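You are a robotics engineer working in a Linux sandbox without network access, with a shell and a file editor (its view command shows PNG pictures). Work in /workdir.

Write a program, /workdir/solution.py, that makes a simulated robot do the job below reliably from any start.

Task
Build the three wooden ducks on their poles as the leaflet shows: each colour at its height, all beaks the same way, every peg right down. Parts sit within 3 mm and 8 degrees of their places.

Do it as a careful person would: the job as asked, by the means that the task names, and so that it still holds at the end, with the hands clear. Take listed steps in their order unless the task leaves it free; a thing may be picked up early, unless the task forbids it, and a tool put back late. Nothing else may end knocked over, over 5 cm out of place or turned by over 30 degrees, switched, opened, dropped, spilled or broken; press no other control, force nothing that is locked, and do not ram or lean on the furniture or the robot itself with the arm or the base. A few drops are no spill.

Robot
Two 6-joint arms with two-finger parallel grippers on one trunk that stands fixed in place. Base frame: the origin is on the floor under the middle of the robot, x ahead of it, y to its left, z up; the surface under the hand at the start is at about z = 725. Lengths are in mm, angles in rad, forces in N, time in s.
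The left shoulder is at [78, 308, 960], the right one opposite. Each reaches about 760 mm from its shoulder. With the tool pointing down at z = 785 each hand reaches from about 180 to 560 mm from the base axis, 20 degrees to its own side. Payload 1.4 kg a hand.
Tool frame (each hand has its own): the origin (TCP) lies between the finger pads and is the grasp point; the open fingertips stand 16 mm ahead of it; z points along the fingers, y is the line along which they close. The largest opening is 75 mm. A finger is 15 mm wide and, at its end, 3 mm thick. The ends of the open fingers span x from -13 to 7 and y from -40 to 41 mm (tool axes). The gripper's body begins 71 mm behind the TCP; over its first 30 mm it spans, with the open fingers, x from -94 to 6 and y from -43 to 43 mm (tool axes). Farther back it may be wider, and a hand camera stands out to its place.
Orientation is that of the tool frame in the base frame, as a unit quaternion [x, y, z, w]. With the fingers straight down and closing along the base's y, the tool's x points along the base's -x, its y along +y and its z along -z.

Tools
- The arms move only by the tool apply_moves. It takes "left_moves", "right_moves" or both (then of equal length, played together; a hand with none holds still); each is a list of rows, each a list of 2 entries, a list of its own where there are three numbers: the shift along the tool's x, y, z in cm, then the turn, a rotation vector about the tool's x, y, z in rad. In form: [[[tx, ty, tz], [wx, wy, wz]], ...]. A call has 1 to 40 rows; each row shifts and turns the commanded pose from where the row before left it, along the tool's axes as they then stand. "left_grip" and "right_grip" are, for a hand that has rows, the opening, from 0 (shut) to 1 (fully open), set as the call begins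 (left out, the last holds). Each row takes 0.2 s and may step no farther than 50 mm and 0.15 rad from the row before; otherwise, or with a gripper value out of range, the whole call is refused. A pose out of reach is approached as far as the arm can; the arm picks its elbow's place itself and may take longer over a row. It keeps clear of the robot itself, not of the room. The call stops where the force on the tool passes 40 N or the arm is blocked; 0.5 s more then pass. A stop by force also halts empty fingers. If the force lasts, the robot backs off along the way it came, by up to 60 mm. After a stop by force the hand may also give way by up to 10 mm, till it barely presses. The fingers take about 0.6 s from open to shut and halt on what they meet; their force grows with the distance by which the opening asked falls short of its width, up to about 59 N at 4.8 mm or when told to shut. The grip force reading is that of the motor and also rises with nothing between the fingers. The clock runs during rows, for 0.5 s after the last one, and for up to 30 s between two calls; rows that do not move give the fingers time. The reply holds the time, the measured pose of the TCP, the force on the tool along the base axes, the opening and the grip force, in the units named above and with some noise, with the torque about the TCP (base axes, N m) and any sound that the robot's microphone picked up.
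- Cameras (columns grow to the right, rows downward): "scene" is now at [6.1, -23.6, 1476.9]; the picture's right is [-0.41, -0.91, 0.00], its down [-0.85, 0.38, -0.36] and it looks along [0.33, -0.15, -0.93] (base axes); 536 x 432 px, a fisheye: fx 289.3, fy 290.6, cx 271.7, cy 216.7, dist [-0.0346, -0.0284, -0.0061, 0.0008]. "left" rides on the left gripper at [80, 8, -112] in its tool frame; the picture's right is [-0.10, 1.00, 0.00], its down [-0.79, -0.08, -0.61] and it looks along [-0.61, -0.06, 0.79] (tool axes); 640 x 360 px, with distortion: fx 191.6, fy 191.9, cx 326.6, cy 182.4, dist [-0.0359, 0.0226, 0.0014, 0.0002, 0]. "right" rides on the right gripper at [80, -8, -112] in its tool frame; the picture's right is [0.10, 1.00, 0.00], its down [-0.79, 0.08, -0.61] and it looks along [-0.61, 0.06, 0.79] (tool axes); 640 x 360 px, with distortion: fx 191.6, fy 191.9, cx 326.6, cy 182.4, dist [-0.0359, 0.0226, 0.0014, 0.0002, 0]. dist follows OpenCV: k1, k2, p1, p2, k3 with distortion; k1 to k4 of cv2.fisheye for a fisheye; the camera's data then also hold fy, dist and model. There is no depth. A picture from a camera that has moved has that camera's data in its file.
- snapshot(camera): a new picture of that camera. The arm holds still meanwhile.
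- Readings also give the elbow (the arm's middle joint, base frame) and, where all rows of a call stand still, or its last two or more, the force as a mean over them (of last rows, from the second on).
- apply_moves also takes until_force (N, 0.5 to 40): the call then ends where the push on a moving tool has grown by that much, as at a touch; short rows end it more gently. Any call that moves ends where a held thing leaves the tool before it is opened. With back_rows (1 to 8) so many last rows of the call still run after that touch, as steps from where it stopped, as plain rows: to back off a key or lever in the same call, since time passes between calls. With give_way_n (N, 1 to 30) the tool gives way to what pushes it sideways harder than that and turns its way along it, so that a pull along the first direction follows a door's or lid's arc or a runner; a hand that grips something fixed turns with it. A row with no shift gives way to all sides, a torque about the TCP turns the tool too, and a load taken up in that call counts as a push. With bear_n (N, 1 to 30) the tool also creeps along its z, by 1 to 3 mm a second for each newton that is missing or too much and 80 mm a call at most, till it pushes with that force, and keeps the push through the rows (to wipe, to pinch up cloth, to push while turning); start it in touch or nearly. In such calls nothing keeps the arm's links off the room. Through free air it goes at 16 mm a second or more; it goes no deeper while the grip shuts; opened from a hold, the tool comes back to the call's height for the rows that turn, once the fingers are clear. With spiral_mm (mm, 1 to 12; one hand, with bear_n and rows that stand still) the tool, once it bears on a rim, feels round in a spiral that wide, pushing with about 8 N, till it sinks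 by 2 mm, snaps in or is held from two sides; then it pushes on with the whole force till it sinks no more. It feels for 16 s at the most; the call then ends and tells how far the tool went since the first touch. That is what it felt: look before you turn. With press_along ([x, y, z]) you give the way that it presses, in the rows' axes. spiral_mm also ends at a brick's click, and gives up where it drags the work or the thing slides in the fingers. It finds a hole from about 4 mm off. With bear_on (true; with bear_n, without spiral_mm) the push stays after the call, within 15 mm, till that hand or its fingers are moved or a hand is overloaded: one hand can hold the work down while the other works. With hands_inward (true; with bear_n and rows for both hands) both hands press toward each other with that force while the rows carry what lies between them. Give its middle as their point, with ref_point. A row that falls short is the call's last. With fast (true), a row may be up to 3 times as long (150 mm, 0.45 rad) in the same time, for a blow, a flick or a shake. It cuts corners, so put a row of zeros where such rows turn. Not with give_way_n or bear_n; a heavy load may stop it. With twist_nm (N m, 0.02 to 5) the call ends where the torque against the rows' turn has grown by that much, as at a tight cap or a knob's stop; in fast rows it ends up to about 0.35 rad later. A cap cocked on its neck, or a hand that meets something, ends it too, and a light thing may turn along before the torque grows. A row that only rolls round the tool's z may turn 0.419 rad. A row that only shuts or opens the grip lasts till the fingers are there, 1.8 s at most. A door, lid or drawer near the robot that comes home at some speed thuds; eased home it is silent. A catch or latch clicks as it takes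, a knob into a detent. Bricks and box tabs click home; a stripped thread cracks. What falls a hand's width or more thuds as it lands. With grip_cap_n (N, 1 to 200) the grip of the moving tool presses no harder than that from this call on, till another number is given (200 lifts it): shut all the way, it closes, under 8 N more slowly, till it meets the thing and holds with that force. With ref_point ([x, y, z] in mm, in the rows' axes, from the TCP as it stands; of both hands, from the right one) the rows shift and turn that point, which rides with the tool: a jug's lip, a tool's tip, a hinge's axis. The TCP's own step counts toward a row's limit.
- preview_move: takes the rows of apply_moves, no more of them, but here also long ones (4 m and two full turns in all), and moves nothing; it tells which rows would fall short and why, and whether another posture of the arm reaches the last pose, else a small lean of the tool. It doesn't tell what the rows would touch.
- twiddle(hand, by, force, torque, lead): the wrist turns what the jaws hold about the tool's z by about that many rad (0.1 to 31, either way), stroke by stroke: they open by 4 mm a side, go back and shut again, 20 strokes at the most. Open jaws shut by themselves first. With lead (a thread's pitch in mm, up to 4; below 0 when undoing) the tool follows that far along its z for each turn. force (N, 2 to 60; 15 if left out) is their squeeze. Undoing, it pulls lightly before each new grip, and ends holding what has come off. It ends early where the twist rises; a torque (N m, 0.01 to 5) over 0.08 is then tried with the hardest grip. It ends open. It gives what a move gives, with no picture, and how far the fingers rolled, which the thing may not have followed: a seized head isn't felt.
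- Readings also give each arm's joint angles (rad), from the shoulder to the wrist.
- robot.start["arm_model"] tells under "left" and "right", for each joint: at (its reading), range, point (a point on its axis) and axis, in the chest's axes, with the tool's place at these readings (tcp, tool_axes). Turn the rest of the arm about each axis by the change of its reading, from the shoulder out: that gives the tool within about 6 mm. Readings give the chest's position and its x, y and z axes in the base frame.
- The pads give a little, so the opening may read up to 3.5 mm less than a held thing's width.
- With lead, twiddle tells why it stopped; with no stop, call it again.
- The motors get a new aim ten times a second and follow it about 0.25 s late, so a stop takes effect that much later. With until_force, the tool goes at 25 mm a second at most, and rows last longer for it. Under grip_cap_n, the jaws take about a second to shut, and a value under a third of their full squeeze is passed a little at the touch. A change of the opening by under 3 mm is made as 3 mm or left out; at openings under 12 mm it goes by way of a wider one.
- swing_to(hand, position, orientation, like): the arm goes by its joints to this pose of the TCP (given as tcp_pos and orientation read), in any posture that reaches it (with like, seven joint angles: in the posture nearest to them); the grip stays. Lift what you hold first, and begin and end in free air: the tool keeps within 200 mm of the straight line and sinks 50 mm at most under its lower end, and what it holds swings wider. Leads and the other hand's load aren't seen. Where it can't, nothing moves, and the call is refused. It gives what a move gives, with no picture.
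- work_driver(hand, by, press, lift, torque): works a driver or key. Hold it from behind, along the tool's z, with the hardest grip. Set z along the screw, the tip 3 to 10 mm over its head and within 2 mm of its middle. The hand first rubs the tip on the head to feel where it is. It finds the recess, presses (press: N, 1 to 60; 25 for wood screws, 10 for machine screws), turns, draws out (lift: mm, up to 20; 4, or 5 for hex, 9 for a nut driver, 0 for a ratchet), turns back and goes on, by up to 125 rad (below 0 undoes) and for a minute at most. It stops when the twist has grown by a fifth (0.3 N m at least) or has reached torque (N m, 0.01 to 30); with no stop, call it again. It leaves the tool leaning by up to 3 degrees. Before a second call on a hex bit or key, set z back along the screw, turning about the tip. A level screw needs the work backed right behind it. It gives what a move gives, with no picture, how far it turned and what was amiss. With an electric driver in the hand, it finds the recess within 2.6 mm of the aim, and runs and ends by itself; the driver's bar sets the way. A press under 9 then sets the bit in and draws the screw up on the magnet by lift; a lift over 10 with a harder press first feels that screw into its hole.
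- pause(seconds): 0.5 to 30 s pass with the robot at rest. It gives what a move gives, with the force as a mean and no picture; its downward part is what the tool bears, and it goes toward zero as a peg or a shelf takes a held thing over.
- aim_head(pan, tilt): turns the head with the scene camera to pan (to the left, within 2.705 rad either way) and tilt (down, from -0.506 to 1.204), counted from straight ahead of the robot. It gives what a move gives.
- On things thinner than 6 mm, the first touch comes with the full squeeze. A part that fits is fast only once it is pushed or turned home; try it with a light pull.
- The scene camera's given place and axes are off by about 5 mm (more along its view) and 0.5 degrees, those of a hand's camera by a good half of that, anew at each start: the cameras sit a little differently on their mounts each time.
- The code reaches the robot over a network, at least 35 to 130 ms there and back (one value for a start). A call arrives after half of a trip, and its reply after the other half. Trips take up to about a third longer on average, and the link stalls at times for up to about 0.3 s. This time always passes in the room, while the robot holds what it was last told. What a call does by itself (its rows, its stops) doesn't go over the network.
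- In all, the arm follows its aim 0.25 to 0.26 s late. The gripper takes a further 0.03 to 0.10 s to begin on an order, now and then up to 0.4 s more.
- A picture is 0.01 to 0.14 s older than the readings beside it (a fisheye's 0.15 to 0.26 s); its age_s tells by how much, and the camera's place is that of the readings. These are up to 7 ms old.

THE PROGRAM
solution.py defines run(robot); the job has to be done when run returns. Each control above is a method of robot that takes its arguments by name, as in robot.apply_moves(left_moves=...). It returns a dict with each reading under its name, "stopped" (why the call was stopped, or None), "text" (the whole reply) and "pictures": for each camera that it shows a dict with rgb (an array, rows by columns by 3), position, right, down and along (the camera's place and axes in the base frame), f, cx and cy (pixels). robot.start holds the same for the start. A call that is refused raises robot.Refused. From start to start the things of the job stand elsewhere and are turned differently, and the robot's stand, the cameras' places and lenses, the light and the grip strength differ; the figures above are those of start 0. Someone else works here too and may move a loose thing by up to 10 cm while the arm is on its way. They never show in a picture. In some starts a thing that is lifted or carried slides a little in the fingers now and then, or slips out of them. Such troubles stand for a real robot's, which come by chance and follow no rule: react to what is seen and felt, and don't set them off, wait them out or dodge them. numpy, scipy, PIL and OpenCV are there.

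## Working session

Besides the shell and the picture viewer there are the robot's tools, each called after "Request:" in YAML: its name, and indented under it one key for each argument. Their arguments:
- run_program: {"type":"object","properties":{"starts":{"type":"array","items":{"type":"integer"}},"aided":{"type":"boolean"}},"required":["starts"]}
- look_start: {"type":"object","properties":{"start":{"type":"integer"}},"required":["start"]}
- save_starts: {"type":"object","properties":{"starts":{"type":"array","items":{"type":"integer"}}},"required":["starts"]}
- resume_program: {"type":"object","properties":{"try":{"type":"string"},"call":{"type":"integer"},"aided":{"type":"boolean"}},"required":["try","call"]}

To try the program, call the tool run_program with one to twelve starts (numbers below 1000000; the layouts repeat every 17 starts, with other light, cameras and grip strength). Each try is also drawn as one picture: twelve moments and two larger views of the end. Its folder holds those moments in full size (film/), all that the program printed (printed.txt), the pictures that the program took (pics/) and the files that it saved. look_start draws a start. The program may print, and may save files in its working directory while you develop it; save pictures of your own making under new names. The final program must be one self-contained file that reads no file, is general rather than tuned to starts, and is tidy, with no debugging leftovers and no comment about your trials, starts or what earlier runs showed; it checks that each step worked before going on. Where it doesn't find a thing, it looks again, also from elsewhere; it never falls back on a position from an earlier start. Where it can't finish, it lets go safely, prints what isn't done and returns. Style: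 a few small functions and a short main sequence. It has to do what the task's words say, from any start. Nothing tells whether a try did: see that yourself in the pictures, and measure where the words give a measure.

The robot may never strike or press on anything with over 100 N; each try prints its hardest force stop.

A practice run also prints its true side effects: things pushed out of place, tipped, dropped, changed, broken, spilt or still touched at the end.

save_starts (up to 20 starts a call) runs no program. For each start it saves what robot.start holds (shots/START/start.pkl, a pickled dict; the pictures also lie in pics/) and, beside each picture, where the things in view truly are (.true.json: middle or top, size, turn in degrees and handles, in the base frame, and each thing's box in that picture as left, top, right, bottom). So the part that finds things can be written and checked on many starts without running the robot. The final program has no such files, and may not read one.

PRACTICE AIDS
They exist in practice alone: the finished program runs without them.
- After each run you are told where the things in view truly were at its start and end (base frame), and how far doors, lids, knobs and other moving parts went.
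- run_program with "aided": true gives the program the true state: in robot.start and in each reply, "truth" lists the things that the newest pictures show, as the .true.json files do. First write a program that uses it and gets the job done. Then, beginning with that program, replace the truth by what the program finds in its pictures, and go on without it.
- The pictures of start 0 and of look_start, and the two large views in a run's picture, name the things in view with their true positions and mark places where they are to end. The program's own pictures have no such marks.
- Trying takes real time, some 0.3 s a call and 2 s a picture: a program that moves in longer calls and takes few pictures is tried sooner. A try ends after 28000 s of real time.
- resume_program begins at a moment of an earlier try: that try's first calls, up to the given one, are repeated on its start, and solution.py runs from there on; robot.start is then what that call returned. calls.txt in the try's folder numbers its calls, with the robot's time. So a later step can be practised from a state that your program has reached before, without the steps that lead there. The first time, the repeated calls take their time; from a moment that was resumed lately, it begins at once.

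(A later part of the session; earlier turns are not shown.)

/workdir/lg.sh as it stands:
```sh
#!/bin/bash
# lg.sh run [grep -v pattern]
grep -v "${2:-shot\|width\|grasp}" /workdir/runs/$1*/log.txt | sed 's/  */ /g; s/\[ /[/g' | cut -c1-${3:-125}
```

```bash
cd /workdir; ./lg.sh 017 "shot\|width\|grasp\|^TO" 105
```

```text
PICK long pole right cost 0.1 lev 0 skew 0.0 w 16 z [0.71 -0. -0.71] call 27
 lookout [53.78 192.19 43.99] own [-149.39 -6.71 156.91]
 hover [1.22 0.52 3.36] [-0.26 -0.18 -0.35]
 hover [0.19 0.43 2.43] [0.09 0.04 -0.06]
 peck [0.22 0.25 -6.77] [-0.04 -0.01 -0.14]
 seat [0.3 0.12 -11.48] [-0.02 -0. -0.13] [0.4 0.3 2.9]
 after [0.12 0.09 -11.67] [-0.06 -0.01 -0.45]
 -> long pole [510.07 -14.98 828.89] yaw 89.6 [([510.0, -15.0, 829.0], -92.0, 0)]
PICK short pole right cost 0.1 lev 0 skew 0.0 w 16 z [0.71 -0.01 -0.71] call 61
 lookout [59.91 194.75 38.54] own [-150.44 -5.43 96.15]
 hover [1.04 -0.17 3.09] [-0.33 -0.41 -0.46]
 hover [-0.18 -1.2 1.66] [0.15 0.13 0.06]
 hover [-0.81 0.46 2.76] [0.31 -0.02 -0.12]
 hover [0.5 0.5 2.68] [-0.13 0.13 0.03]
 peck [0.64 0.76 -0.85] [-0.2 0.05 0.01]
 hover [-0.44 0.55 2.63] [0.07 0.17 -0.08]
 peck [-0.67 0.28 -6.2 ] [0.07 0.22 -0.08]
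 seat [-0.26 0.28 -11.68] [0.04 0.32 -0.19] [1.5 3.7 3.4]
 after [-0.13 0.22 -11.66] [0.03 -0.01 -0.25]
 -> short pole [509.6 82.22 798.94] yaw 89.9 [([510.0, 82.0, 799.0], -90.0, 0)]
PICK middle pole right cost 0.1 lev 0 skew 0.0 w 16 z [0. 0.71 -0.71] call 107
 lookout [74.7 164.88 42.61] own [-149.04 -5.18 130.7 ]
 hover [-0.2 0.15 2.22] [0.08 -0.04 -0.16]
 peck [-0.05 0.29 -7.21] [0.12 0.01 -0.18]
 seat [0.31 0.27 -11.64] [0.12 -0.01 -0.2 ] [0.9 0.1 3.6]
 after [0.03 0.27 -11.15] [0.08 -0.02 0.27]
 -> middle pole [509.87 -111.94 813.86] yaw 90.3 [([510.0, -112.0, 814.0], 180.0, 0)]
PICK yellow duck body left cost 1.1 lev 0 skew 0.0 w 21.8 z [0.77 -0. -0.64] call 138
 lookout [-212.78 22.9 27.05] own [10.26 128.2 41.69]
 hover [-0.68 0.38 5.02] [0.1 0. -0.73]
 hover [-0.02 -0.44 -0.07] [0.06 -0.18 -0.24]
 peck [0.29 0.15 -5.71] [-0.01 0.08 -0.68]
 seat [0.47 0.22 -11.39] [-0.17 0.33 -0.73] [4.1 -1.3 0.1]
 after [0.07 -0.09 -11.74] [0.12 0.07 -0.72]
 -> yellow duck body [509.5 -21.39 909.9 ] yaw 90.4 [([510.0, -21.0, 910.0], -89.0, 0)]
PICK red duck body left cost 2.2 lev 1 skew 0.0 w 21.8 z [0. 0.01 -1. ] call 172
 lookout [-225.7 -32.89 32.76] own [-10.9 -60.51 149.72]
 hover [1.61 0.69 5.19] [-0.3 -0.08 -0.45]
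 hover [-0.25 0.21 -0.68] [0.04 -0.09 -0.13]
 peck [-0.15 0.04 -5.95] [0.3 0.03 -0.48]
 seat [1.23 -0.25 -8.72] [0.43 0.46 -0.55] [3.4 -1.3 0.9]
 after [-0.03 0.07 -11.89] [0.09 0.06 -0.32]
 -> red duck body [509.82 75.45 849.98] yaw 90.3 [([510.0, 76.0, 850.0], -90.0, 0)]
PICK blue duck body left cost 2.8 lev 1 skew 0.0 w 21.8 z [0. 0.02 -1. ] call 206
 lowest 732.3627999805999
PICK blue duck body right cost 1.2 lev 0 skew 0.0 w 21.8 z [-0.11 0.63 -0.77] call 225
 lookout [-217.17 5.62 34.08] own [8.46 -130.06 67.1 ]
 hover [-0.58 -0.34 2.21] [0.13 -0.09 -0.03]
 hover [-1.4 0.25 0.62] [0.22 0.18 0.6 ]
 hover [0.24 -0.2 2.95] [-0.09 -0.16 0.43]
 peck [0.2 -0.31 -6.62] [-0.14 -0.04 0.48]
 seat [0.48 0.16 -12.14] [-0.66 -0.11 0.55] [0.7 -0.4 2.5]
 after [0.02 0.08 -12.4 ] [0.05 0.07 0.81]
 -> blue duck body [509.59 -118.06 879.86] yaw 90.0 [([510.0, -118.0, 880.0], -90.0, 0)]
PICK duck neck right cost 0.1 lev 0 skew 0.0 w 14 z [0.32 -0.63 -0.71] call 262
 lookout [-7.37 215.7 30.24] own [-149.66 -9.8 62.34]
 hover [0.71 0.87 9.29] [-0.86 -0.43 -0.45]
 hover [0.08 0.55 1.66] [-0.07 0.01 -0.65]
 peck [-0.56 -0.06 -6.45] [0.02 -0.99 0.36]
 seat [-0.65 -0.28 -8.61] [-0.61 -1.83 0.25] [2.6 1.1 1.1]
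 after [-0. 0.05 -9.22] [0.02 -0.03 -1.36]
 -> duck neck [508.81 5.17 935.28] yaw 91.1 [([510.0, 5.0, 936.0], 92.0, 0)]
PICK duck neck left cost 0.1 lev 0 skew 0.0 w 14 z [0.68 -0.21 -0.7 ] call 296
 lookout [61.24 -192.87 32.13] own [-142.35 8.61 59.95]
 hover [0.06 0.26 3.03] [-0.06 0.19 -0.9 ]
 peck [-0.35 -0.18 -7.58] [0.09 0.41 -0.91]
 seat [-0.25 -0.45 -9.64] [-0.27 0.48 -0.77] [0.6 -0.1 2.1]
 after [0.03 -0.07 -7.63] [-0.03 -0.02 -1.67]
 -> duck neck [510.06 102.45 875.36] yaw 88.9 [([510.0, 102.0, 876.0], 0.0, 0)]
PICK duck neck right cost 0.2 lev 0 skew 0.0 w 14 z [0.62 -0.35 -0.71] call 327
 lookout [-104.59 200. 32.76] own [-141.26 -47.88 64.23]
 hover [-0.54 0.41 2.52] [-0.62 -0.09 0.44]
 hover [0.47 0.16 2.68] [0.06 -0.25 0.17]
 peck [-0.42 -0.03 -7.63] [0. 0.01 0.56]
 seat [-0.24 -0.02 -9.16] [-0.85 -0.55 0.66] [-0.4 -0.4 2.2]
 after [-0.06 -0.05 -10.33] [0.04 0.01 0.09]
 -> duck neck [510.4 -91.59 905.26] yaw 88.9 [([511.0, -92.0, 906.0], -90.0, 0)]
PICK duck head left cost 0.3 lev 0 skew 0.0 w 44.2 z [0.67 -0.36 -0.64] call 363
 lookout [-16.78 -158.55 43. ] own [-147. 18.32 36.73]
 hover [-0.08 -0.57 4.83] [-0.39 0.54 -2.06]
 peck [-0.43 0.66 -6.29] [0.67 1.99 -2.27]
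 seat [-0.13 0.69 -8.84] [0.45 2.42 -2.39] [1.2 0.3 1.6]
 after [-0.09 -0.09 -9.44] [0.01 0.05 -2.25]
 -> duck head [509.39 13.28 963.11] yaw 90.4 [([509.0, 14.0, 963.0], -90.0, 0)]
PICK duck head left cost 1.6 lev 0 skew 0.0 w 44.2 z [0.63 -0.11 -0.77] call 394
 lookout [-80.28 -232.74 37.35] own [-140.34 20.95 63.6 ]
 hover [-0.49 0.14 3.76] [-0. 0.35 0.56]
 peck [0.03 0.68 -7.27] [0.5 1.35 0.59]
 seat [0.18 1.14 -8.77] [-0.7 1.35 1.01] [0.4 0.6 2.2]
 after [0.02 0.14 -9.36] [-0.04 0.01 0.18]
 -> duck head [510.63 110.07 903.18] yaw 87.4 [([510.0, 111.0, 903.0], -91.0, 0)]
PICK duck head left cost 2.7 lev 1 skew 0.0 w 17.8 z [-0.31 -0.16 -0.94] call 427
 lowest 732.515640557685
PICK duck head left cost 1.1 lev 0 skew 0.0 w 44.2 z [0.58 -0.5 -0.64] call 446
 lookout [27.66 -178.31 56.27] own [-145.39 21.03 42.09]
 hover [-0.53 0.09 0.62] [0.11 -0.18 -0.69]
 peck [-0.26 0.31 -6.47] [0.53 0.71 -0.97]
 seat [-0.08 0.1 -9.27] [-0.24 1.72 -0.79] [5.5 -4.2 1.8]
 after [-0.05 -0.06 -9.6 ] [-0.04 0.1 -1.75]
 -> duck head [510.57 -84.4 933.06] yaw 87.9 [([511.0, -83.0, 933.0], -90.0, 0)]
```

View /workdir/runs/017_start8/film.png

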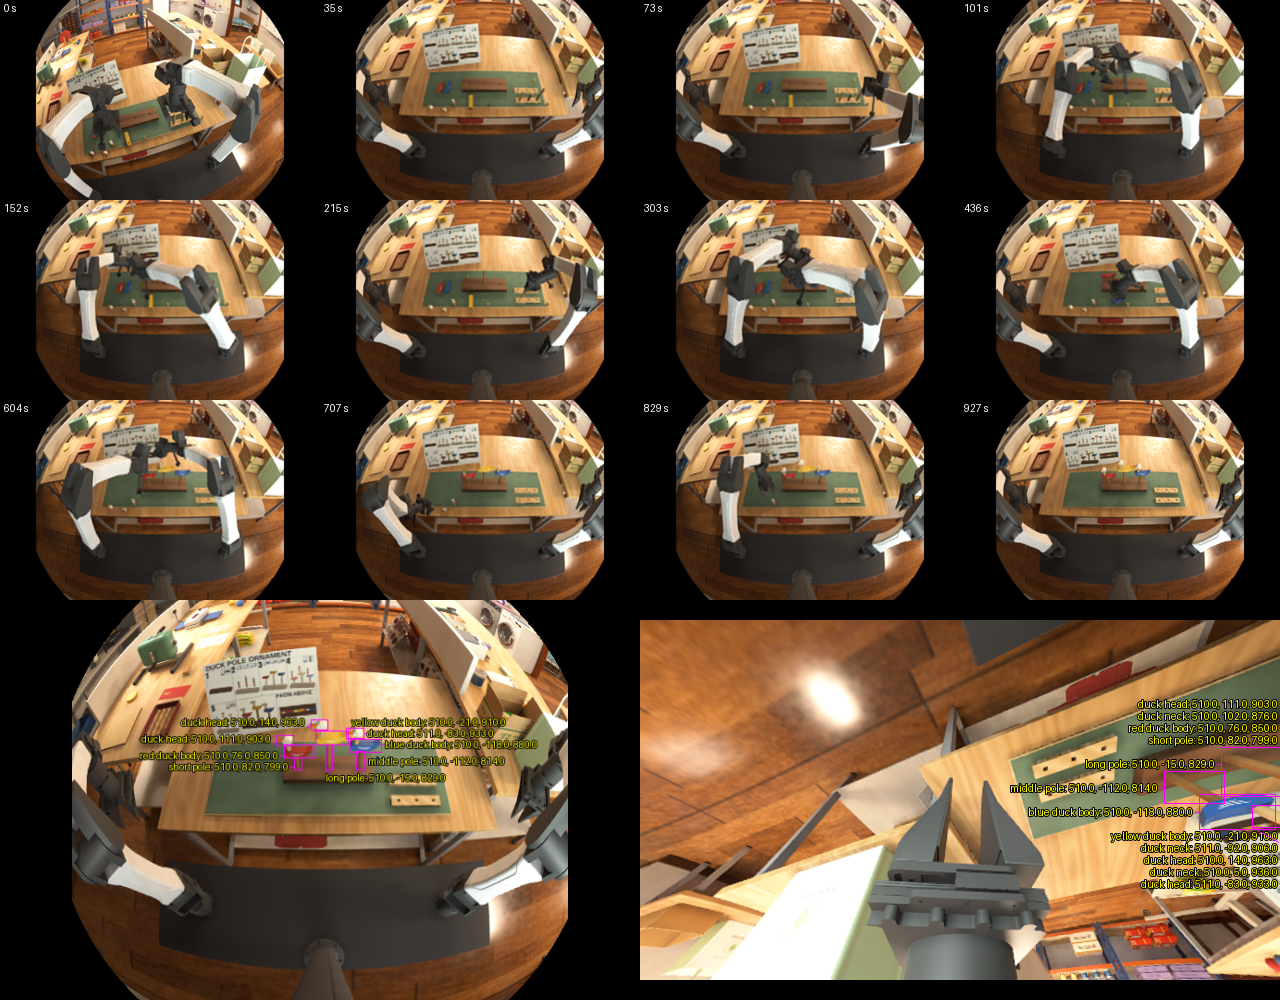

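```bash
cd /workdir && ls && wc -l src/*.py exp.py lib.py && cat lib.py && cat src/a_geom.py src/b_shapes.py
```

```text
__pycache__
ba.py
calib.pkl
cams.pkl
dev.py
exp.py
kin.py
layouts.py
lg.sh
lib.py
masks.pkl
old
ov.py
pics
plot.py
poses.pkl
reach.py
runs
shots
show.py
sol_build.py
solution.py
src
start0
t13.py
t14.py
t15.py
t16.py
t17.py
t20.py
t21.py
t3.py
t5.py
t6.py
t7.py
t8.py
v
views8.pkl
vis.py
  123 src/a_geom.py
  115 src/b_shapes.py
  119 src/c_view.py
   98 src/d_map.py
  134 src/e_arm.py
   58 src/f_room.py
  201 src/g_plan.py
  225 src/h_work.py
   66 exp.py
   14 lib.py
 1153 total
import glob,sys,pickle,builtins,os,time
sys.path.insert(0,'/workdir')
for f in sorted(glob.glob('/workdir/src/*.py')): exec(compile(open(f).read(),f,'exec'))
np.set_printoptions(precision=2,suppress=True,linewidth=190)
from plot import *
def log(*a): builtins.print(*a,file=open('log.txt','a'))
def draw(view,things,solids,sc=2,crop=None):
    x0,y0,x1,y1=crop or (0,0,view.image.shape[1],view.image.shape[0])
    im=cv2.resize(np.clip(view.image[y0:y1,x0:x1,::-1],0,255).astype(np.uint8),None,fx=sc,fy=sc,interpolation=cv2.INTER_CUBIC).copy()
    for t in things:
        o=Outline(view,t.shape,t.where(),[s[1:] for s in solids if s[0] is not t])
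        for u in (view.project(o.point,t.where())-(x0,y0)+.5)*sc-.5: cv2.circle(im,tuple(np.round(u*16).astype(int)),9,(255,0,255) if t.name!='finger' else (0,255,255),-1,cv2.LINE_AA,4)
    return im
def load(run,i): return pickle.load(open(glob.glob(f'/workdir/runs/{run}*')[0]+f'/shot{i:03d}.pkl','rb'))
import contextlib
import functools
import itertools

import cv2
import numpy as np
from scipy.linalg import block_diag
from scipy.spatial import ConvexHull
from scipy.spatial.distance import cdist
from scipy.spatial.transform import Rotation

# ---------------------------------------------------------------- rigid motions (mm, rad)

X, Y, Z = np.eye(3)


def unit(v):
    return v / (np.linalg.norm(v, axis=-1, keepdims=True) + 1e-12)


def shift(x, y=None, z=None):
    """The pose that shifts by a vector (or by many vectors)."""
    p = np.asarray(x if y is None else (x, y, z), float)
    pose = np.tile(np.eye(4), p.shape[:-1] + (1, 1))
    pose[..., :3, 3] = p
    return pose


def turn(axis, angle=1.0):
    """The pose that turns about an axis by an angle (or by many angles)."""
    vector = np.asarray(angle, float)[..., None] * np.asarray(axis, float)
    pose = np.tile(np.eye(4), vector.shape[:-1] + (1, 1))
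    pose[..., :3, :3] = Rotation.from_rotvec(vector.reshape(-1, 3)).as_matrix().reshape(vector.shape + (3,))
    return pose


def inverse(pose):
    return np.linalg.inv(pose)


def apply(pose, points):
    return np.asarray(points, float) @ np.swapaxes(pose[..., :3, :3], -1, -2) + (
        pose[:3, 3] if pose.ndim == 2 else pose[..., None, :3, 3])


def step_pose(step):
    """The pose of a small step: three shifts, then a rotation vector."""
    return shift(step[:3]) @ turn(step[3:])


def step_between(a, b):
    d = inverse(a) @ b
    return np.r_[d[:3, 3], Rotation.from_matrix(d[:3, :3]).as_rotvec()]


def adjoint(pose):
    """Carries a small step from a pose's own axes to those of its parent."""
    r = pose[:3, :3]
    return np.block([[r, np.cross(pose[:3, 3], r.T).T], [np.zeros((3, 3)), r]])


def heading(pose):
    return np.arctan2(pose[1, 0], pose[0, 0])


# ---------------------------------------------------------------- the arms' kinematics

JOINT_LOW = np.array([-2.583, -1.536, 0.035, -1.536, 0.035, -2.059])
JOINT_HIGH = np.array([3.019, 2.059, 3.054, 1.536, 3.107, 2.059])
POINT_DOWN = np.diag([-1.0, 1, -1, 1])
WRIST_IN_TOOL = np.array([-44, 0, -166.3])


def shoulder(side):
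    return np.array([60.0, 300 * side, 960])


def link_frames(side, q):
    """The frames of the six joints and of the tool; side is 1 for the left arm, -1 for the right."""
    q = np.moveaxis(np.asarray(q, float), -1, 0)
    links = [shift(shoulder(side)) @ turn(Z, -side * q[0]),
             shift(20, 0, 0) @ turn(Y, q[1]),
             shift(0, 0, 264) @ turn(Y, q[2] - np.pi / 2),
             shift(245, 0, 60) @ turn(Y, q[3] - np.pi / 2),
             shift(0, 0, -74) @ turn(X, side * (q[4] - np.pi / 2)),
             turn(Z, side * q[5]),
             POINT_DOWN @ shift(-WRIST_IN_TOOL)]
    return list(itertools.accumulate(links, np.matmul))


def tool_pose(side, q):
    return link_frames(side, q)[-1]


def joint_jacobian(side, q):
    """The tool's step, in the base's axes and about its origin, for a turn of each joint."""
    frames = link_frames(side, q)
    axes = [f[:3, :3] @ a for f, a in zip(frames, (-side * Z, Y, Y, Y, side * X, side * Z))]
    return np.array([np.r_[np.cross(f[:3, 3], a), a] for f, a in zip(frames, axes)]).T


def solve_joints(side, pose):
    """Joint angles for tool poses, and the room left to the nearest limit (below 0: out of reach)."""
    wrist = pose[..., :3, :3] @ WRIST_IN_TOOL + pose[..., :3, 3] - shoulder(side)
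    bearing = np.arctan2(wrist[..., 1], wrist[..., 0])
    a = turn(Z, -bearing) @ pose @ POINT_DOWN
    pitch = np.arctan2(a[..., 0, 2], a[..., 2, 2])
    out = np.hypot(wrist[..., 0], wrist[..., 1]) - 20 + 74 * np.sin(pitch)
    up = wrist[..., 2] + 74 * np.cos(pitch)
    upper, fore, span = 264, np.hypot(245, 60), np.hypot(out, up)
    bend = np.arccos(np.clip((span ** 2 - upper ** 2 - fore ** 2) / (2 * upper * fore), -1, 1))
    lift = np.arctan2(out, up) - np.arctan2(fore * np.sin(bend), upper + fore * np.cos(bend))
    elbow = bend + np.arctan2(60, 245)
    q = np.stack([-side * bearing, lift, elbow, (pitch - lift - elbow + 2 * np.pi) % (2 * np.pi) - np.pi,
                  np.pi / 2 - side * np.arcsin(np.clip(a[..., 1, 2], -1, 1)),
                  side * np.arctan2(a[..., 1, 0], a[..., 1, 1])], -1)
    room = np.minimum(q - JOINT_LOW, JOINT_HIGH - q).min(-1)
    return q, np.minimum(room, (upper + fore - span) / 100)


def leaning(yaw, lean):
    """The tool pointing down, leant forward and then turned about the vertical."""
    return turn(Z, yaw) @ turn(Y, -np.asarray(lean)) @ POINT_DOWN

# ---------------------------------------------------------------- shapes

class Shape:
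    """A solid made of convex pieces, with points along every edge that a picture can show."""

    def __init__(self, pieces, marks=(), spacing=1.5, rounding=0.0):
        self.pieces, self.rounding = [np.asarray(p, float) for p in pieces], rounding
        hulls = [ConvexHull(p) for p in self.pieces]
        self.planes = [np.unique(h.equations.round(6), axis=0) for h in hulls]
        edges = [(*h.points[np.intersect1d(h.simplices[i], h.simplices[j])], h.equations[i, :3], h.equations[j, :3])
                 for h in hulls for i, near in enumerate(h.neighbors) for j in near[near > i]
                 if h.equations[i, :3] @ h.equations[j, :3] < 0.9999]
        edges += [(a, b, normal, normal) for loop, normal in marks for a, b in zip(loop, np.roll(loop, -1, 0))]
        rows = []
        for a, b, n1, n2 in edges:
            count = max(1, round(np.linalg.norm(b - a) / spacing))
            rows += [(a + (b - a) * (k + 0.5) / count, (b - a) / count, n1, n2) for k in range(count)]
        point, along, n1, n2 = np.moveaxis(np.array(rows), 1, 0)
        bend = (n1 * n2).sum(1)
        beyond = [point + 0.05 * a - 0.02 * unit(b - bend[:, None] * a) for a, b in ((n1, n2), (n2, n1))]
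        real = (self.distance(beyond[0]) > 0) & (self.distance(beyond[1]) > 0)
        self.point, self.along, self.n1, self.n2 = point[real], along[real], n1[real], n2[real]
        self.sharp = ((bend < 0.6) | (bend > 0.99999))[real]
        self.corners = np.vstack(self.pieces)
        self.low, self.high = self.corners.min(0), self.corners.max(0)
        self.centre = (self.low + self.high) / 2
        self.radius = np.linalg.norm(self.corners - self.centre, axis=1).max()

    def distance(self, points):
        """A lower bound of the points' distance from the solid; below 0 inside it."""
        return np.min([(points @ p[:, :3].T + p[:, 3]).max(-1) for p in self.planes], 0)

    def hides(self, points, eye, grow=-0.05):
        """Which points the solid hides from an eye."""
        hidden = np.zeros(len(points), bool)
        sight = eye - points
        t = np.clip(((self.centre - points) * sight).sum(1) / (sight * sight).sum(1), 0, 1)
        near = np.linalg.norm(points + sight * t[:, None] - self.centre, axis=1) < self.radius + 2 * abs(grow)
        for planes in self.planes if near.any() else ():
            a = points[near] @ planes[:, :3].T + planes[:, 3] - grow
            b = planes[:, :3] @ eye + planes[:, 3] - grow
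            t = a / np.where(a == b, 1e-9, a - b)
            enters = np.where(a > 0, np.where(b > 0, 2, t), 0).max(1)
            leaves = np.where(b > 0, np.where(a > 0, -1, t), 1).min(1)
            hidden[near] |= enters < leaves
        return hidden

    def edges_seen(self, eye):
        """The edge points that an eye sees: their numbers, their places and which lie on the outline."""
        front1, front2 = (((eye - self.point) * n).sum(1) > 0 for n in (self.n1, self.n2))
        index = np.flatnonzero((front1 != front2) | (front1 & self.sharp))
        index = index[~self.hides(self.point[index], eye)]
        rim, n1, n2, point = (front1 != front2)[index], self.n1[index], self.n2[index], self.point[index]
        grazing = np.cross(self.along[index], eye - point)
        bulge = unit(np.where(rim[:, None], grazing * (grazing * (n1 + n2)).sum(1, keepdims=True), n1 + n2))
        return index, point + self.rounding * (bulge - (n1 + n2) / np.maximum(1 + (n1 * n2).sum(1), 0.7)[:, None]), rim


def box(xs, ys, zs):
    return np.array(list(itertools.product(xs, ys, zs)), float)


def slab(profile, width):
    return np.array([(x, y, z) for x, z in profile for y in (-width / 2, width / 2)], float)


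def square(x, y, z, width):
    return np.array([(-1, -1, 0), (1, -1, 0), (1, 1, 0), (-1, 1, 0)]) * width / 2 + (x, y, z)


def rod_shape(diameter, length, peg):
    """A round rod with a square peg at either end; its frame lies in the lower shoulder."""
    top = length - 2 * peg
    shaft = [(diameter / 2 * np.cos(a), diameter / 2 * np.sin(a), z) for a in np.arange(24) * np.pi / 12 for z in (0, top)]
    pegs = [np.vstack([square(0, 0, root - way, PEG_WIDTH), square(0, 0, root + way * (peg - CHAMFER), PEG_WIDTH),
                       square(0, 0, root + way * peg, PEG_WIDTH - 2 * CHAMFER)]) for root, way in ((0, -1), (top, 1))]
    return Shape([shaft] + pegs)


def finger_shape(side):
    """A finger whose pad lies in the plane y = 0."""
    shape = Shape([[(x, side * y, z) for z, xs, ys in pair for x in xs for y in ys]
                   for pair in zip(FINGER_SECTIONS, FINGER_SECTIONS[1:])])
    shape.sharp[:] = False
    return shape


# ---------------------------------------------------------------- the kit and the gripper

TABLE_Z, FELT_Z = 725.0, 734.0
POLE_PEG, NECK_PEG, PEG_WIDTH, CHAMFER, HOLE_WIDTH = 12.0, 10.0, 8.0, 1.0, 8.6
STAND_HEIGHT, RACK_HEIGHT = 30.0, 14.0
STAND_HOLES, RACK_HOLES = (-97.2, 0.0, 97.2), (-60.0, 0.0, 60.0)
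NECK_HOLE = (20.0, 0.0, 23.3)

FELT = Shape([box((-141, 141), (-406, 406), (-0.03, 0))], spacing=5)
BOARD = Shape([box((-145, 145), (-410, 410), (TABLE_Z - FELT_Z, 0))], spacing=50)
STAND = Shape([box((-45, 45), (-145, 145), (0, STAND_HEIGHT))],
              [(square(0, y, STAND_HEIGHT, HOLE_WIDTH), Z) for y in STAND_HOLES], spacing=3)
RACK = Shape([box((-18, 18), (-85, 85), (0, RACK_HEIGHT))], spacing=3)
BODY = Shape([slab([(-20.9, 0), (28.8, 0), (36.5, 6.7), (37.8, 12.5), (36.7, 17.8), (31.15, 23.3), (-13.7, 23.3),
                    (-36.7, 9.95)], 21.8),
              slab([(-20.9, 0), (-13.7, 23.3), (-30.6, 24.4), (-36.7, 9.95)], 21.8),
              slab([(-36.7, 9.95), (-30.6, 24.4), (-49.6, 31.9)], 21.8)],
             [(square(*NECK_HOLE, HOLE_WIDTH), Z), (square(0, 0, 0, HOLE_WIDTH), -Z)], rounding=0.45)
HEAD = Shape([slab([(-11.95, 0), (11.6, 0), (13.7, 9.9), (6.4, 19.56), (-7.2, 19.56), (-14, 11.75)], 17.8),
              slab([(11, 1.9), (30.2, 3.7), (29.45, 6.5), (11, 11)], 9.7)],
             [(square(0, 0, 0, HOLE_WIDTH), -Z)], rounding=0.4)

FINGERTIP = 15.1
FINGER_SECTIONS = [(FINGERTIP, (-5.3, 6.5), (0, 2.8)), (-11.5, (-28, 6.4), (0.6, 7.7)), (-42, (-49.5, 6.4), (1, 20.4)),
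                   (-53, (-63, 7), (1.5, 23.8))]
FINGERS = {side: finger_shape(side) for side in (-1, 1)}
PALM = Shape([box((-94, 8), (-62, 62), (-70, -52)), box((-94, 8), (-43, 43), (-170, -70))], spacing=50)
```

```bash
cd /workdir && cat src/c_view.py src/d_map.py
```

```text
# ---------------------------------------------------------------- pictures

def ramp(value, low, high):
    return np.clip((value - low) / (high - low), 0, 1)


class View:
    """A picture with its lens; pose is where the camera is believed to stand."""

    def __init__(self, picture):
        self.image = cv2.GaussianBlur(np.asarray(picture["rgb"], np.float32), (0, 0), 0.6)
        self.pose = shift(picture["position"])
        self.pose[:3, :3] = Rotation.from_matrix(np.array([picture[k] for k in ("right", "down", "along")]).T).as_matrix()
        self.focal, self.middle = np.array([picture["f"], picture["fy"]]), np.array([picture["cx"], picture["cy"]])
        self.dist, self.fisheye = np.array(picture["dist"], float), picture["model"] == "fisheye"
        red, green, blue = np.moveaxis(cv2.GaussianBlur(self.image, (0, 0), 0.6), -1, 0)
        self.green = np.clip(np.minimum(green - red, 1.5 * (green - blue)) / (green + red + 15), -0.12, 0.06)

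    def project(self, points, pose=np.eye(4)):
        """The pixels of points that are given in a pose's frame; those behind the camera fall outside."""
        p, k = apply(inverse(self.pose) @ pose, points), self.dist
        x, y = (p[..., i] / np.maximum(p[..., 2], 1e-3) for i in (0, 1))
        r2 = x * x + y * y + 1e-12
        if self.fisheye:
            t = np.arctan(np.sqrt(r2))
            gain = t * (1 + t ** 2 * (k[0] + t ** 2 * (k[1] + t ** 2 * (k[2] + t ** 2 * k[3])))) / np.sqrt(r2)
            return np.stack([x * gain, y * gain], -1) * self.focal + self.middle
        r2 = np.minimum(r2, 20)
        gain = 1 + r2 * (k[0] + r2 * (k[1] + r2 * k[4])) + 2 * k[2] * y + 2 * k[3] * x
        return np.stack([x * gain + k[3] * r2, y * gain + k[2] * r2], -1) * self.focal + self.middle

    def shows(self, pixels, border=3):
        return ((pixels > border) & (pixels < np.array(self.image.shape[1::-1]) - 1 - border)).all(-1)

    @staticmethod
    def sample(image, pixels):
        flat = np.clip(pixels, -10, 1000).astype(np.float32).reshape(-1, 2)
        grid = np.pad(flat, ((0, 1024 - len(flat) % 1024), (0, 0))).reshape(-1, 1024, 2)
        values = cv2.remap(image, grid, None, cv2.INTER_LINEAR, borderMode=cv2.BORDER_REPLICATE)
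        return values.reshape(grid.size // 2, -1)[:len(flat)].reshape(pixels.shape[:-1] + image.shape[2:])

    def clear(self, points, blockers):
        """Which points of the room lie in the picture and behind none of the (shape, pose, margin) blockers."""
        clear = self.shows(self.project(points))
        for shape, pose, margin in blockers:
            if clear.any():
                into = inverse(pose)
                clear[clear] = ~shape.hides(apply(into, points[clear]), apply(into, self.pose[:3, 3]), margin)
        return clear

    def find_edges(self, pixels, normals, reach):
        """How far along each normal the likeliest edge lies, and how distinct it is (0 to 1)."""
        steps = np.arange(-np.ceil(2 * reach.max()) - 2, np.ceil(2 * reach.max()) + 2.1) / 2
        line = pixels[:, None] + steps[:, None] * normals[:, None]
        beside = 0.8 * normals[:, None, ::-1] * (-1, 1)
        profile = sum(self.sample(self.image, line + k * beside) for k in (-1, 0, 1)) / 3
        slope, steps = np.linalg.norm(profile[:, 2:] - profile[:, :-2], axis=2), steps[2:-2]
        before, here, after = slope[:, :-2], slope[:, 1:-1], slope[:, 2:]
        near = (abs(steps) <= reach[:, None] + 0.25) * np.exp(-(steps / reach[:, None]) ** 2)
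        merit = ((here >= after) & (here > before)) * np.sqrt(here) * near
        best = np.arange(len(pixels)), merit.argmax(1)
        a, b, c = before[best], here[best], after[best]
        offset = steps[best[1]] + np.clip((a - c) / np.minimum(a - 2 * b + c, -1e-6), -1, 1) / 4
        return offset, (merit[best] > 0) * ramp(b, 2.5, 12.5)

    def find_felt_edges(self, pixels, normals, reach, inward):
        """The same for edges that have the felt on one side; inward is 1 where it lies against the normal."""
        steps = np.arange(-np.ceil(reach.max()) - 3, np.ceil(reach.max()) + 3.1)
        green = self.sample(self.green, pixels[:, None] + inward * steps[:, None] * normals[:, None])
        fall = ramp(np.minimum(green[:, :-6], green[:, 1:-5]), -0.01, 0.02) * (green[:, 2:-4] - green[:, 4:-2])
        best = (fall * np.exp(-0.5 * (steps[3:-3] / reach[:, None]) ** 2)).argmax(1)
        return inward * steps[3:-3][best], ramp(fall[np.arange(len(best)), best], 0.02, 0.06)


class Outline:
    """The edges of a shape that a view should show, matched with those that it does show."""

    def __init__(self, view, shape, pose, blockers):
        self.view, self.shape, self.eye = view, shape, apply(inverse(pose), view.pose[:3, 3])
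        index, point, rim = shape.edges_seen(self.eye)
        clear = view.clear(apply(pose, shape.point[index]), blockers)
        self.index, self.point, self.rim = index[clear], point[clear], rim[clear]

    def match(self, pose, doubt, by_felt=False):
        """Seeks each edge as far off as the doubt (the covariance of the pose's step) lets it lie."""
        shape, index = self.shape, self.index
        along = shape.along[index]
        probes = [0 * X, X, Y, Z, along, shape.n1[index] + shape.n2[index]]
        pixels, *moves = self.view.project(np.array([self.point + 0.01 * p for p in probes]), pose)
        *by_axis, tangent, outward = [(m - pixels) * 100 for m in moves]
        normals = unit(tangent[:, ::-1] * (-1, 1))
        normals *= np.where((normals * outward).sum(1) < 0, -1, 1)[:, None]
        pull = np.array([(m * normals).sum(1) for m in by_axis]).T
        self.rows = np.c_[pull, np.cross(self.point, pull)]
        self.reach = np.clip(1.3 + 2.5 * np.sqrt(abs((self.rows @ doubt) * self.rows).sum(1)), 0, 30)
        self.length = np.minimum(np.linalg.norm(tangent, axis=1) / 1.5, 1)
        if by_felt:
            self.offset, found = self.view.find_felt_edges(pixels, normals, self.reach + 2, 1 if shape is FELT else -1)
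            self.found = found * self.rim
        else:
            self.offset, self.found = self.view.find_edges(pixels, normals, self.reach)

    def score(self):
        """The share of the edges that the picture shows in their places, the outline counting most."""
        weight = self.length * np.where(self.rim, 1, 0.3)
        return (weight * self.found * ramp(abs(self.offset), 1.1, 0.6)).sum() / (weight.sum() + 2)

    def equations(self, step, depth_bias):
        """Six equations of unit noise for the pose's step, with outliers and the picture's biases left out."""
        noise = 0.35 + 0.25 * (self.reach - 1.3)
        miss = self.offset - self.rows @ step
        weight = self.found * self.length / (1 + (miss / (1.2 * noise)) ** 2) ** 2 / noise ** 2
        table = np.c_[self.rows, self.offset, self.rows, self.rim, self.rows[:, :3] @ (self.eye - self.shape.centre)]
        normal = table.T @ (table * weight[:, None])
        bias = np.r_[[0.12] * 3, [0.12 / self.shape.radius + 0.0005] * 3, 0.25, depth_bias + 1e-4]
        normal = normal[:7, :7] - normal[:7, 7:] @ np.linalg.solve(normal[7:, 7:] + np.diag(bias ** -2), normal[7:, :7])
        root = np.linalg.cholesky(normal[:6, :6] + 1e-5 * np.eye(6))
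        return root.T, np.linalg.solve(root, normal[:6, 6])

# ---------------------------------------------------------------- what is known about the room

class Thing:
    """A rigid thing whose pose is given in the frame of its parent: the room, an arm or another thing."""

    def __init__(self, name, shape, pose=None, parent=None):
        self.name, self.shape, self.pose, self.parent, self.slot = name, shape, pose, parent, None

    def correct(self, step):
        self.pose = self.pose @ step_pose(step)

    def locate(self, size):
        """Its pose in the room, and how that follows from the filter's state."""
        pose, follows = self.parent.locate(size) if self.parent else (np.eye(4), np.zeros((6, size)))
        pose = pose @ self.pose
        if self.slot:
            follows[:, self.slot] += adjoint(pose)
        return pose, follows

    def depth_bias(self, camera):
        """The share by which its size in a picture may mislead about its distance."""
        return 0.0

    def where(self):
        return self.parent.where() @ self.pose if self.parent else self.pose


class Belief:
    """A Kalman filter over the poses of the things and the errors of the arms and their cameras."""

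    def __init__(self):
        self.cov, self.members = np.zeros((0, 0)), []

    def reset(self, member, spread, frame=np.eye(4)):
        """Enters a member, or forgets what ties it to the others."""
        if member.slot is None:
            member.slot = slice(len(self.cov), len(self.cov) + len(spread))
            self.cov = block_diag(self.cov, np.eye(len(spread)))
            self.members.append(member)
        self.cov[member.slot], self.cov[:, member.slot] = 0, 0
        self.loosen(member, spread, frame)

    def loosen(self, member, spread, frame=np.eye(4)):
        """Adds doubt; that of a thing may be given in another frame, by its pose in the thing's own."""
        root = np.diag(spread) if len(spread) > 6 else adjoint(frame) * spread
        self.cov[member.slot, member.slot] += root @ root.T

    def fade(self, index, keep, spread):
        """Lets passing errors lose their memory."""
        self.cov[index] *= keep
        self.cov[:, index] *= keep
        self.cov[index, index] += (1 - keep ** 2) * spread ** 2

    def correct(self, change):
        for member in self.members:
            member.correct(change[member.slot])

    def seen_from(self, camera, thing):
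        """A thing's pose, and how its step as seen from a camera follows from the state."""
        pose, follows = thing.locate(len(self.cov))
        return pose, adjoint(inverse(pose)) @ (follows - camera.locate(len(self.cov))[1])

    def hang(self, thing, parent, twin=np.eye(4)):
        """Gives a thing another parent, and its frame a turn that changes nothing, keeping what is known."""
        pose, link = self.seen_from(parent, thing)
        thing.pose, thing.parent = inverse(parent.where()) @ pose @ twin, parent
        link = adjoint(inverse(twin)) @ link
        self.cov[thing.slot] = link @ self.cov
        self.cov[:, thing.slot] = self.cov @ link.T

    def absorb(self, view, camera, things, blockers, by_felt=False):
        """Fits the state to the edges of a picture; gives each thing's score where enough of it is in view."""
        total, scores, trusted = np.zeros(len(self.cov)), {}, list(things)
        for stage, share in enumerate((1, 0.4, 0.15, 0.05, 0.01, 0, 0, 0)):
            view.pose = camera.where()
            if stage in (0, 2, 5):
                solids = blockers()
                outlines = {t: Outline(view, t.shape, t.where(), [s[1:] for s in solids if s[0] is not t]) for t in things}
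            links = {t: self.seen_from(camera, t) for t in things if len(outlines[t].index) > 8}
            for thing, (pose, link) in links.items():
                outlines[thing].match(pose, share * link @ self.cov @ link.T, by_felt)
            if stage >= 5 and not by_felt:
                scores = {t: outlines[t].score() for t in links if outlines[t].length.sum() > 15}
                trusted = [t for t in trusted if scores.get(t, 0) > 0.4]
            used = [t for t in trusted if t in links]
            change = np.zeros(len(total))
            for _ in range(3):
                parts = [(outlines[t].equations(links[t][1] @ change, t.depth_bias(camera)), links[t][1]) for t in used]
                rows = np.vstack([a @ link for (a, _), link in parts] + [0 * total])
                gain = np.linalg.solve(rows @ self.cov @ rows.T + np.eye(len(rows)), rows @ self.cov).T
                change = gain @ (np.concatenate([b for (_, b), _ in parts] + [[0]]) + rows @ total) - total
            self.correct(change)
            total += change
        view.pose = camera.where()
        self.cov -= (0.97 if by_felt else 1) * gain @ rows @ self.cov
        self.cov = (self.cov + self.cov.T) / 2
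        return scores
```

```bash
cd /workdir && cat src/e_arm.py src/f_room.py
```

```text
# ---------------------------------------------------------------- the arms

JOINT_PLAY = np.array([2.5, 2, 2, 3, 3, 3]) / 1000
JOINT_DRAG = np.array([4.5, 12.5, 8, 5, 9, 8]) / 1000


class Mishap(Exception):
    """A step did not go as it should."""


class NoWay(Mishap):
    """No way was found, and nothing has moved."""


class Arm:
    """An arm with its gripper and camera. errors: joint zeros, passing joint errors and the shoulder's step."""

    def __init__(self, robot, belief, name, side):
        self.robot, self.belief, self.name, self.side = robot, belief, name, side
        self.errors, self.slot, self.joints, self.aim_known, self.lead, self.sway = np.zeros(18), None, None, False, None, None
        self.fingers = [Thing("finger", FINGERS[s], parent=self) for s in (-1, 1)]
        self.palm = Thing("palm", PALM, np.eye(4), self)
        belief.reset(self, np.r_[[0.04] * 6, JOINT_PLAY, [8] * 3, [0.015] * 3])
        self.read(robot.start)
        self.aim = self.joints
        self.parking = solve_joints(side, shift(220, 480 * side, 1000) @ leaning(0.5 * side, 0))[0]
        self.camera = Thing("camera", None, inverse(self.pose) @ View(robot.start["pictures"][name]).pose, self)
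        belief.reset(self.camera, [2.2, 2.2, 4, 0.005, 0.005, 0.005])

    def read(self, reply):
        self.pose = shift(reply[self.name + "_tcp_pos"])
        self.pose[:3, :3] = Rotation.from_quat(reply[self.name + "_orientation"]).as_matrix()
        self.width, self.force = reply[self.name + "_width"], np.array(reply[self.name + "_ft_force"])
        for finger, side in zip(self.fingers, (-1, 1)):
            finger.pose = shift(0, side * self.width / 2, 0)
        before, self.joints = self.joints, solve_joints(self.side, self.pose)[0]
        if before is not None:
            keep = 0.97 * np.exp(-2 * np.linalg.norm(self.joints - before))
            self.errors[6:12] *= keep
            for j in range(6):
                self.belief.fade(self.slot.start + 6 + j, keep, JOINT_PLAY[j])

    def correct(self, change):
        self.errors += change

    def mounting(self):
        return shift(shoulder(self.side)) @ step_pose(self.errors[12:]) @ shift(-shoulder(self.side))

    def true_joints(self):
        return self.joints + self.errors[:6] + self.errors[6:12]

    def where(self):
        """The tool's true pose."""
        return self.mounting() @ tool_pose(self.side, self.true_joints())

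    def locate(self, size):
        by_joint = adjoint(self.mounting()) @ joint_jacobian(self.side, self.true_joints())
        follows = np.zeros((6, size))
        follows[:, self.slot] = np.c_[by_joint, by_joint, adjoint(shift(shoulder(self.side)))]
        return self.where(), follows

    def joints_for(self, pose):
        """The joint readings at which the tool truly has a pose, and the room left to the nearest limit."""
        q, room = solve_joints(self.side, inverse(self.mounting()) @ pose)
        q = q - self.errors[:6] - self.errors[6:12]
        return q, np.minimum(room, np.minimum(q - JOINT_LOW, JOINT_HIGH - q).min(-1))

    def swing(self, joints):
        """Goes through free air to joint angles and so makes the robot's aim known."""
        pose = tool_pose(self.side, joints)
        self.read(self.robot.swing_to(hand=self.name, position=pose[:3, 3].tolist(),
                                      orientation=Rotation.from_matrix(pose[:3, :3]).as_quat().tolist()))
        self.aim, self.aim_known = joints, True

    def play(self, path, opening=None, **options):
        """Sends the aim through joint angles, in as many rows as that takes."""
        aims = [self.aim]
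        for joints in path:
            joints = np.clip(joints, JOINT_LOW + 0.005, JOINT_HIGH - 0.005)
            for count in itertools.count(1):
                leg = np.linspace(aims[-1], joints, count + 1)
                poses = tool_pose(self.side, leg)
                steps = np.array([step_between(a, b) for a, b in zip(poses, poses[1:])]).reshape(-1, 2, 3)
                if (np.linalg.norm(steps, axis=2) < (30, 0.13)).all():
                    break
            aims += list(leg[1:])
        poses = tool_pose(self.side, aims)
        rows = [(step_between(a, b).reshape(2, 3) * [[0.1], [1]]).tolist() for a, b in zip(poses, poses[1:])]
        if opening is not None:
            options[self.name + "_grip"] = float(np.clip(opening / 75, 0, 1))
        for first in range(0, len(rows), 40):
            reply = self.robot.apply_moves(**{self.name + "_moves": rows[first:first + 40]}, **options)
            self.read(reply)
            if reply["stopped"]:
                self.aim, self.aim_known = self.joints, False
                raise Mishap(f"the {self.name} arm was stopped: {reply['stopped']}")
        self.aim = aims[-1]

    def glide(self, pose, pace=6.0):
        """Goes straight to a true pose, pace mm a row, to within a few mm."""
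        start = self.where()
        step = step_between(start, pose)
        count = int(np.ceil(max(np.linalg.norm(step[:3]), 150 * np.linalg.norm(step[3:]), 1) / pace))
        path = self.joints_for(np.array([start @ step_pose(step * k / count) for k in range(count + 1)]))[0]
        lead = JOINT_DRAG * np.clip((path[-1] - path[0]) / 0.004, -1, 1)
        self.play(list(path[1:] + lead) + [path[-1] + lead])

    def stroke(self, pose, back, learn=1.0):
        """Comes to a true pose from a way back, alike each time, so that friction and weight always hold back
        the same angles; the aim is led by what they held back before."""
        goal, behind = self.joints_for(np.array([pose, shift(back) @ pose]))[0]
        if self.lead is None:
            self.sway = np.where(behind > goal, 1, -1)
            self.lead = -self.sway * JOINT_DRAG
        start, run_up = goal + self.lead, behind - goal
        self.play([start + run_up] + [start + 1.6 * run_up + 0.02 * self.sway] * 2 + [start + run_up] * 2
                  + [start + run_up * share for share in (0.8, 0.6, 0.4, 0.25, 0.1, 0, 0)])
        self.lead = np.clip(self.lead + learn * (goal - self.joints), -0.05, 0.05)

    def carry_on(self, by, pace=3.0):
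        """Shifts the aim by a vector, so that the joints that needn't turn stay stuck where they are."""
        steps = np.linspace(0, 1, 2 + int(np.linalg.norm(by) / pace))
        path = self.joints_for(shift(steps[:, None] * by) @ self.where())[0]
        path = self.aim + path[1:] - path[0]
        self.play([*path, path[-1]])

    def grip(self, opening, **options):
        self.play([self.aim] * 3, opening, **options)

    def photograph(self):
        view = View(self.robot.snapshot(camera=self.name)["pictures"][self.name])
        view.pose = self.camera.where()
        return view

# ---------------------------------------------------------------- keeping clear

def hand_balls(side, opening):
    """Balls (x, y, z, radius) that cover the gripper and its camera, in the tool's frame."""
    heights, backs, thicknesses = np.array([(-z, xs[0], ys[1]) for z, xs, ys in FINGER_SECTIONS] + [(62, -90, 24)]).T
    balls = []
    for z in (14, 10, 5, -1, -8, -16, -25, -35, -46, -58):
        back, r = np.interp(-z, heights, backs), np.interp(-z, heights, thicknesses) / 2
        for x in np.linspace(back + r, 6.5 - r, 2 + int((6.5 - back) / (2.5 * r + 5))):
            balls += [(x, s * (opening / 2 + r), z, 1.15 * r) for s in (-1, 1)]
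    balls += [(x, y, -76, 17) for x in (-80, -56, -32, -8) for y in (-30, -10, 10, 30)]
    balls += [(-44, 0, z, 35) for z in (-110, -140, -166)]
    return np.array(balls + [(x, 0, -125, 11) for x in (0, 18, 36, 54)] + [(83, 8 * side, -116, 21)])


def shape_balls(shape, pose):
    """Balls that cover a long shape, in the frame that its pose is given in."""
    size = shape.high - shape.low
    reach = np.eye(3)[size.argmax()] * (size.max() - size.min()) / 2
    middles = apply(pose, np.linspace(shape.centre - reach, shape.centre + reach, 2 + int(size.max() / 12)))
    return np.c_[middles, np.full(len(middles), np.median(size) / 2 + 1)]


def robot_balls(arm, joints, carried):
    """The middles (for each posture) and radii of balls that cover an arm with the balls that its tool carries."""
    frames = [arm.mounting() @ f for f in link_frames(arm.side, joints + arm.errors[:6])]
    elbow, knuckle, wrist = (frames[k][..., None, :3, 3] for k in (2, 3, 4))
    links = [elbow + (knuckle - elbow) * k / 5 for k in range(6)] + [(knuckle + wrist) / 2]
    return np.concatenate([apply(frames[-1], carried[:, :3])] + links, -2), np.r_[carried[:, 3], [42] * len(links)]


class Obstacles:
    """The table with the board, boxes round the things on them, and the balls that cover the other arm."""

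    def __init__(self, board, things, balls=None):
        self.balls = balls
        self.board, *self.boxes = [(inverse(pose), p.min(0), p.max(0), apply(pose, box(*zip(p.min(0), p.max(0)))))
                                   for pose, shape in [(board, BOARD)] + [(t.where(), t.shape) for t in things]
                                   for p in shape.pieces]

    def gaps(self, middles, radii, enough=30):
        """For each set of balls, its narrowest gap to the ground and that to the things."""
        size, flat = middles.shape[:-1], middles.reshape(-1, 3)
        radii = np.broadcast_to(radii, size).reshape(-1)
        lows, highs = flat - (radii + enough)[:, None], flat + (radii + enough)[:, None]
        ground, things = np.minimum(flat[:, 2] - TABLE_Z - radii, enough), np.full(len(flat), float(enough))
        for gaps, (into, low, high, corners) in [(ground, self.board)] + [(things, b) for b in self.boxes]:
            near = np.flatnonzero(lows[:, 2] < corners[:, 2].max())
            near = near[((lows[near] < corners.max(0)) & (highs[near] > corners.min(0))).all(1)]
            local = apply(into, flat[near])
            outside = np.maximum(np.maximum(low - local, local - high), 0)
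            gaps[near] = np.minimum(gaps[near], np.linalg.norm(outside, axis=1) - radii[near])
        if self.balls is not None:
            others, sizes = self.balls
            near = np.flatnonzero(((lows < others.max(0) + sizes.max()) & (highs > others.min(0) - sizes.max())).all(1))
            things[near] = np.minimum(things[near], (cdist(flat[near], others) - sizes).min(1) - radii[near])
        return ground.reshape(size).min(-1), things.reshape(size).min(-1)
```

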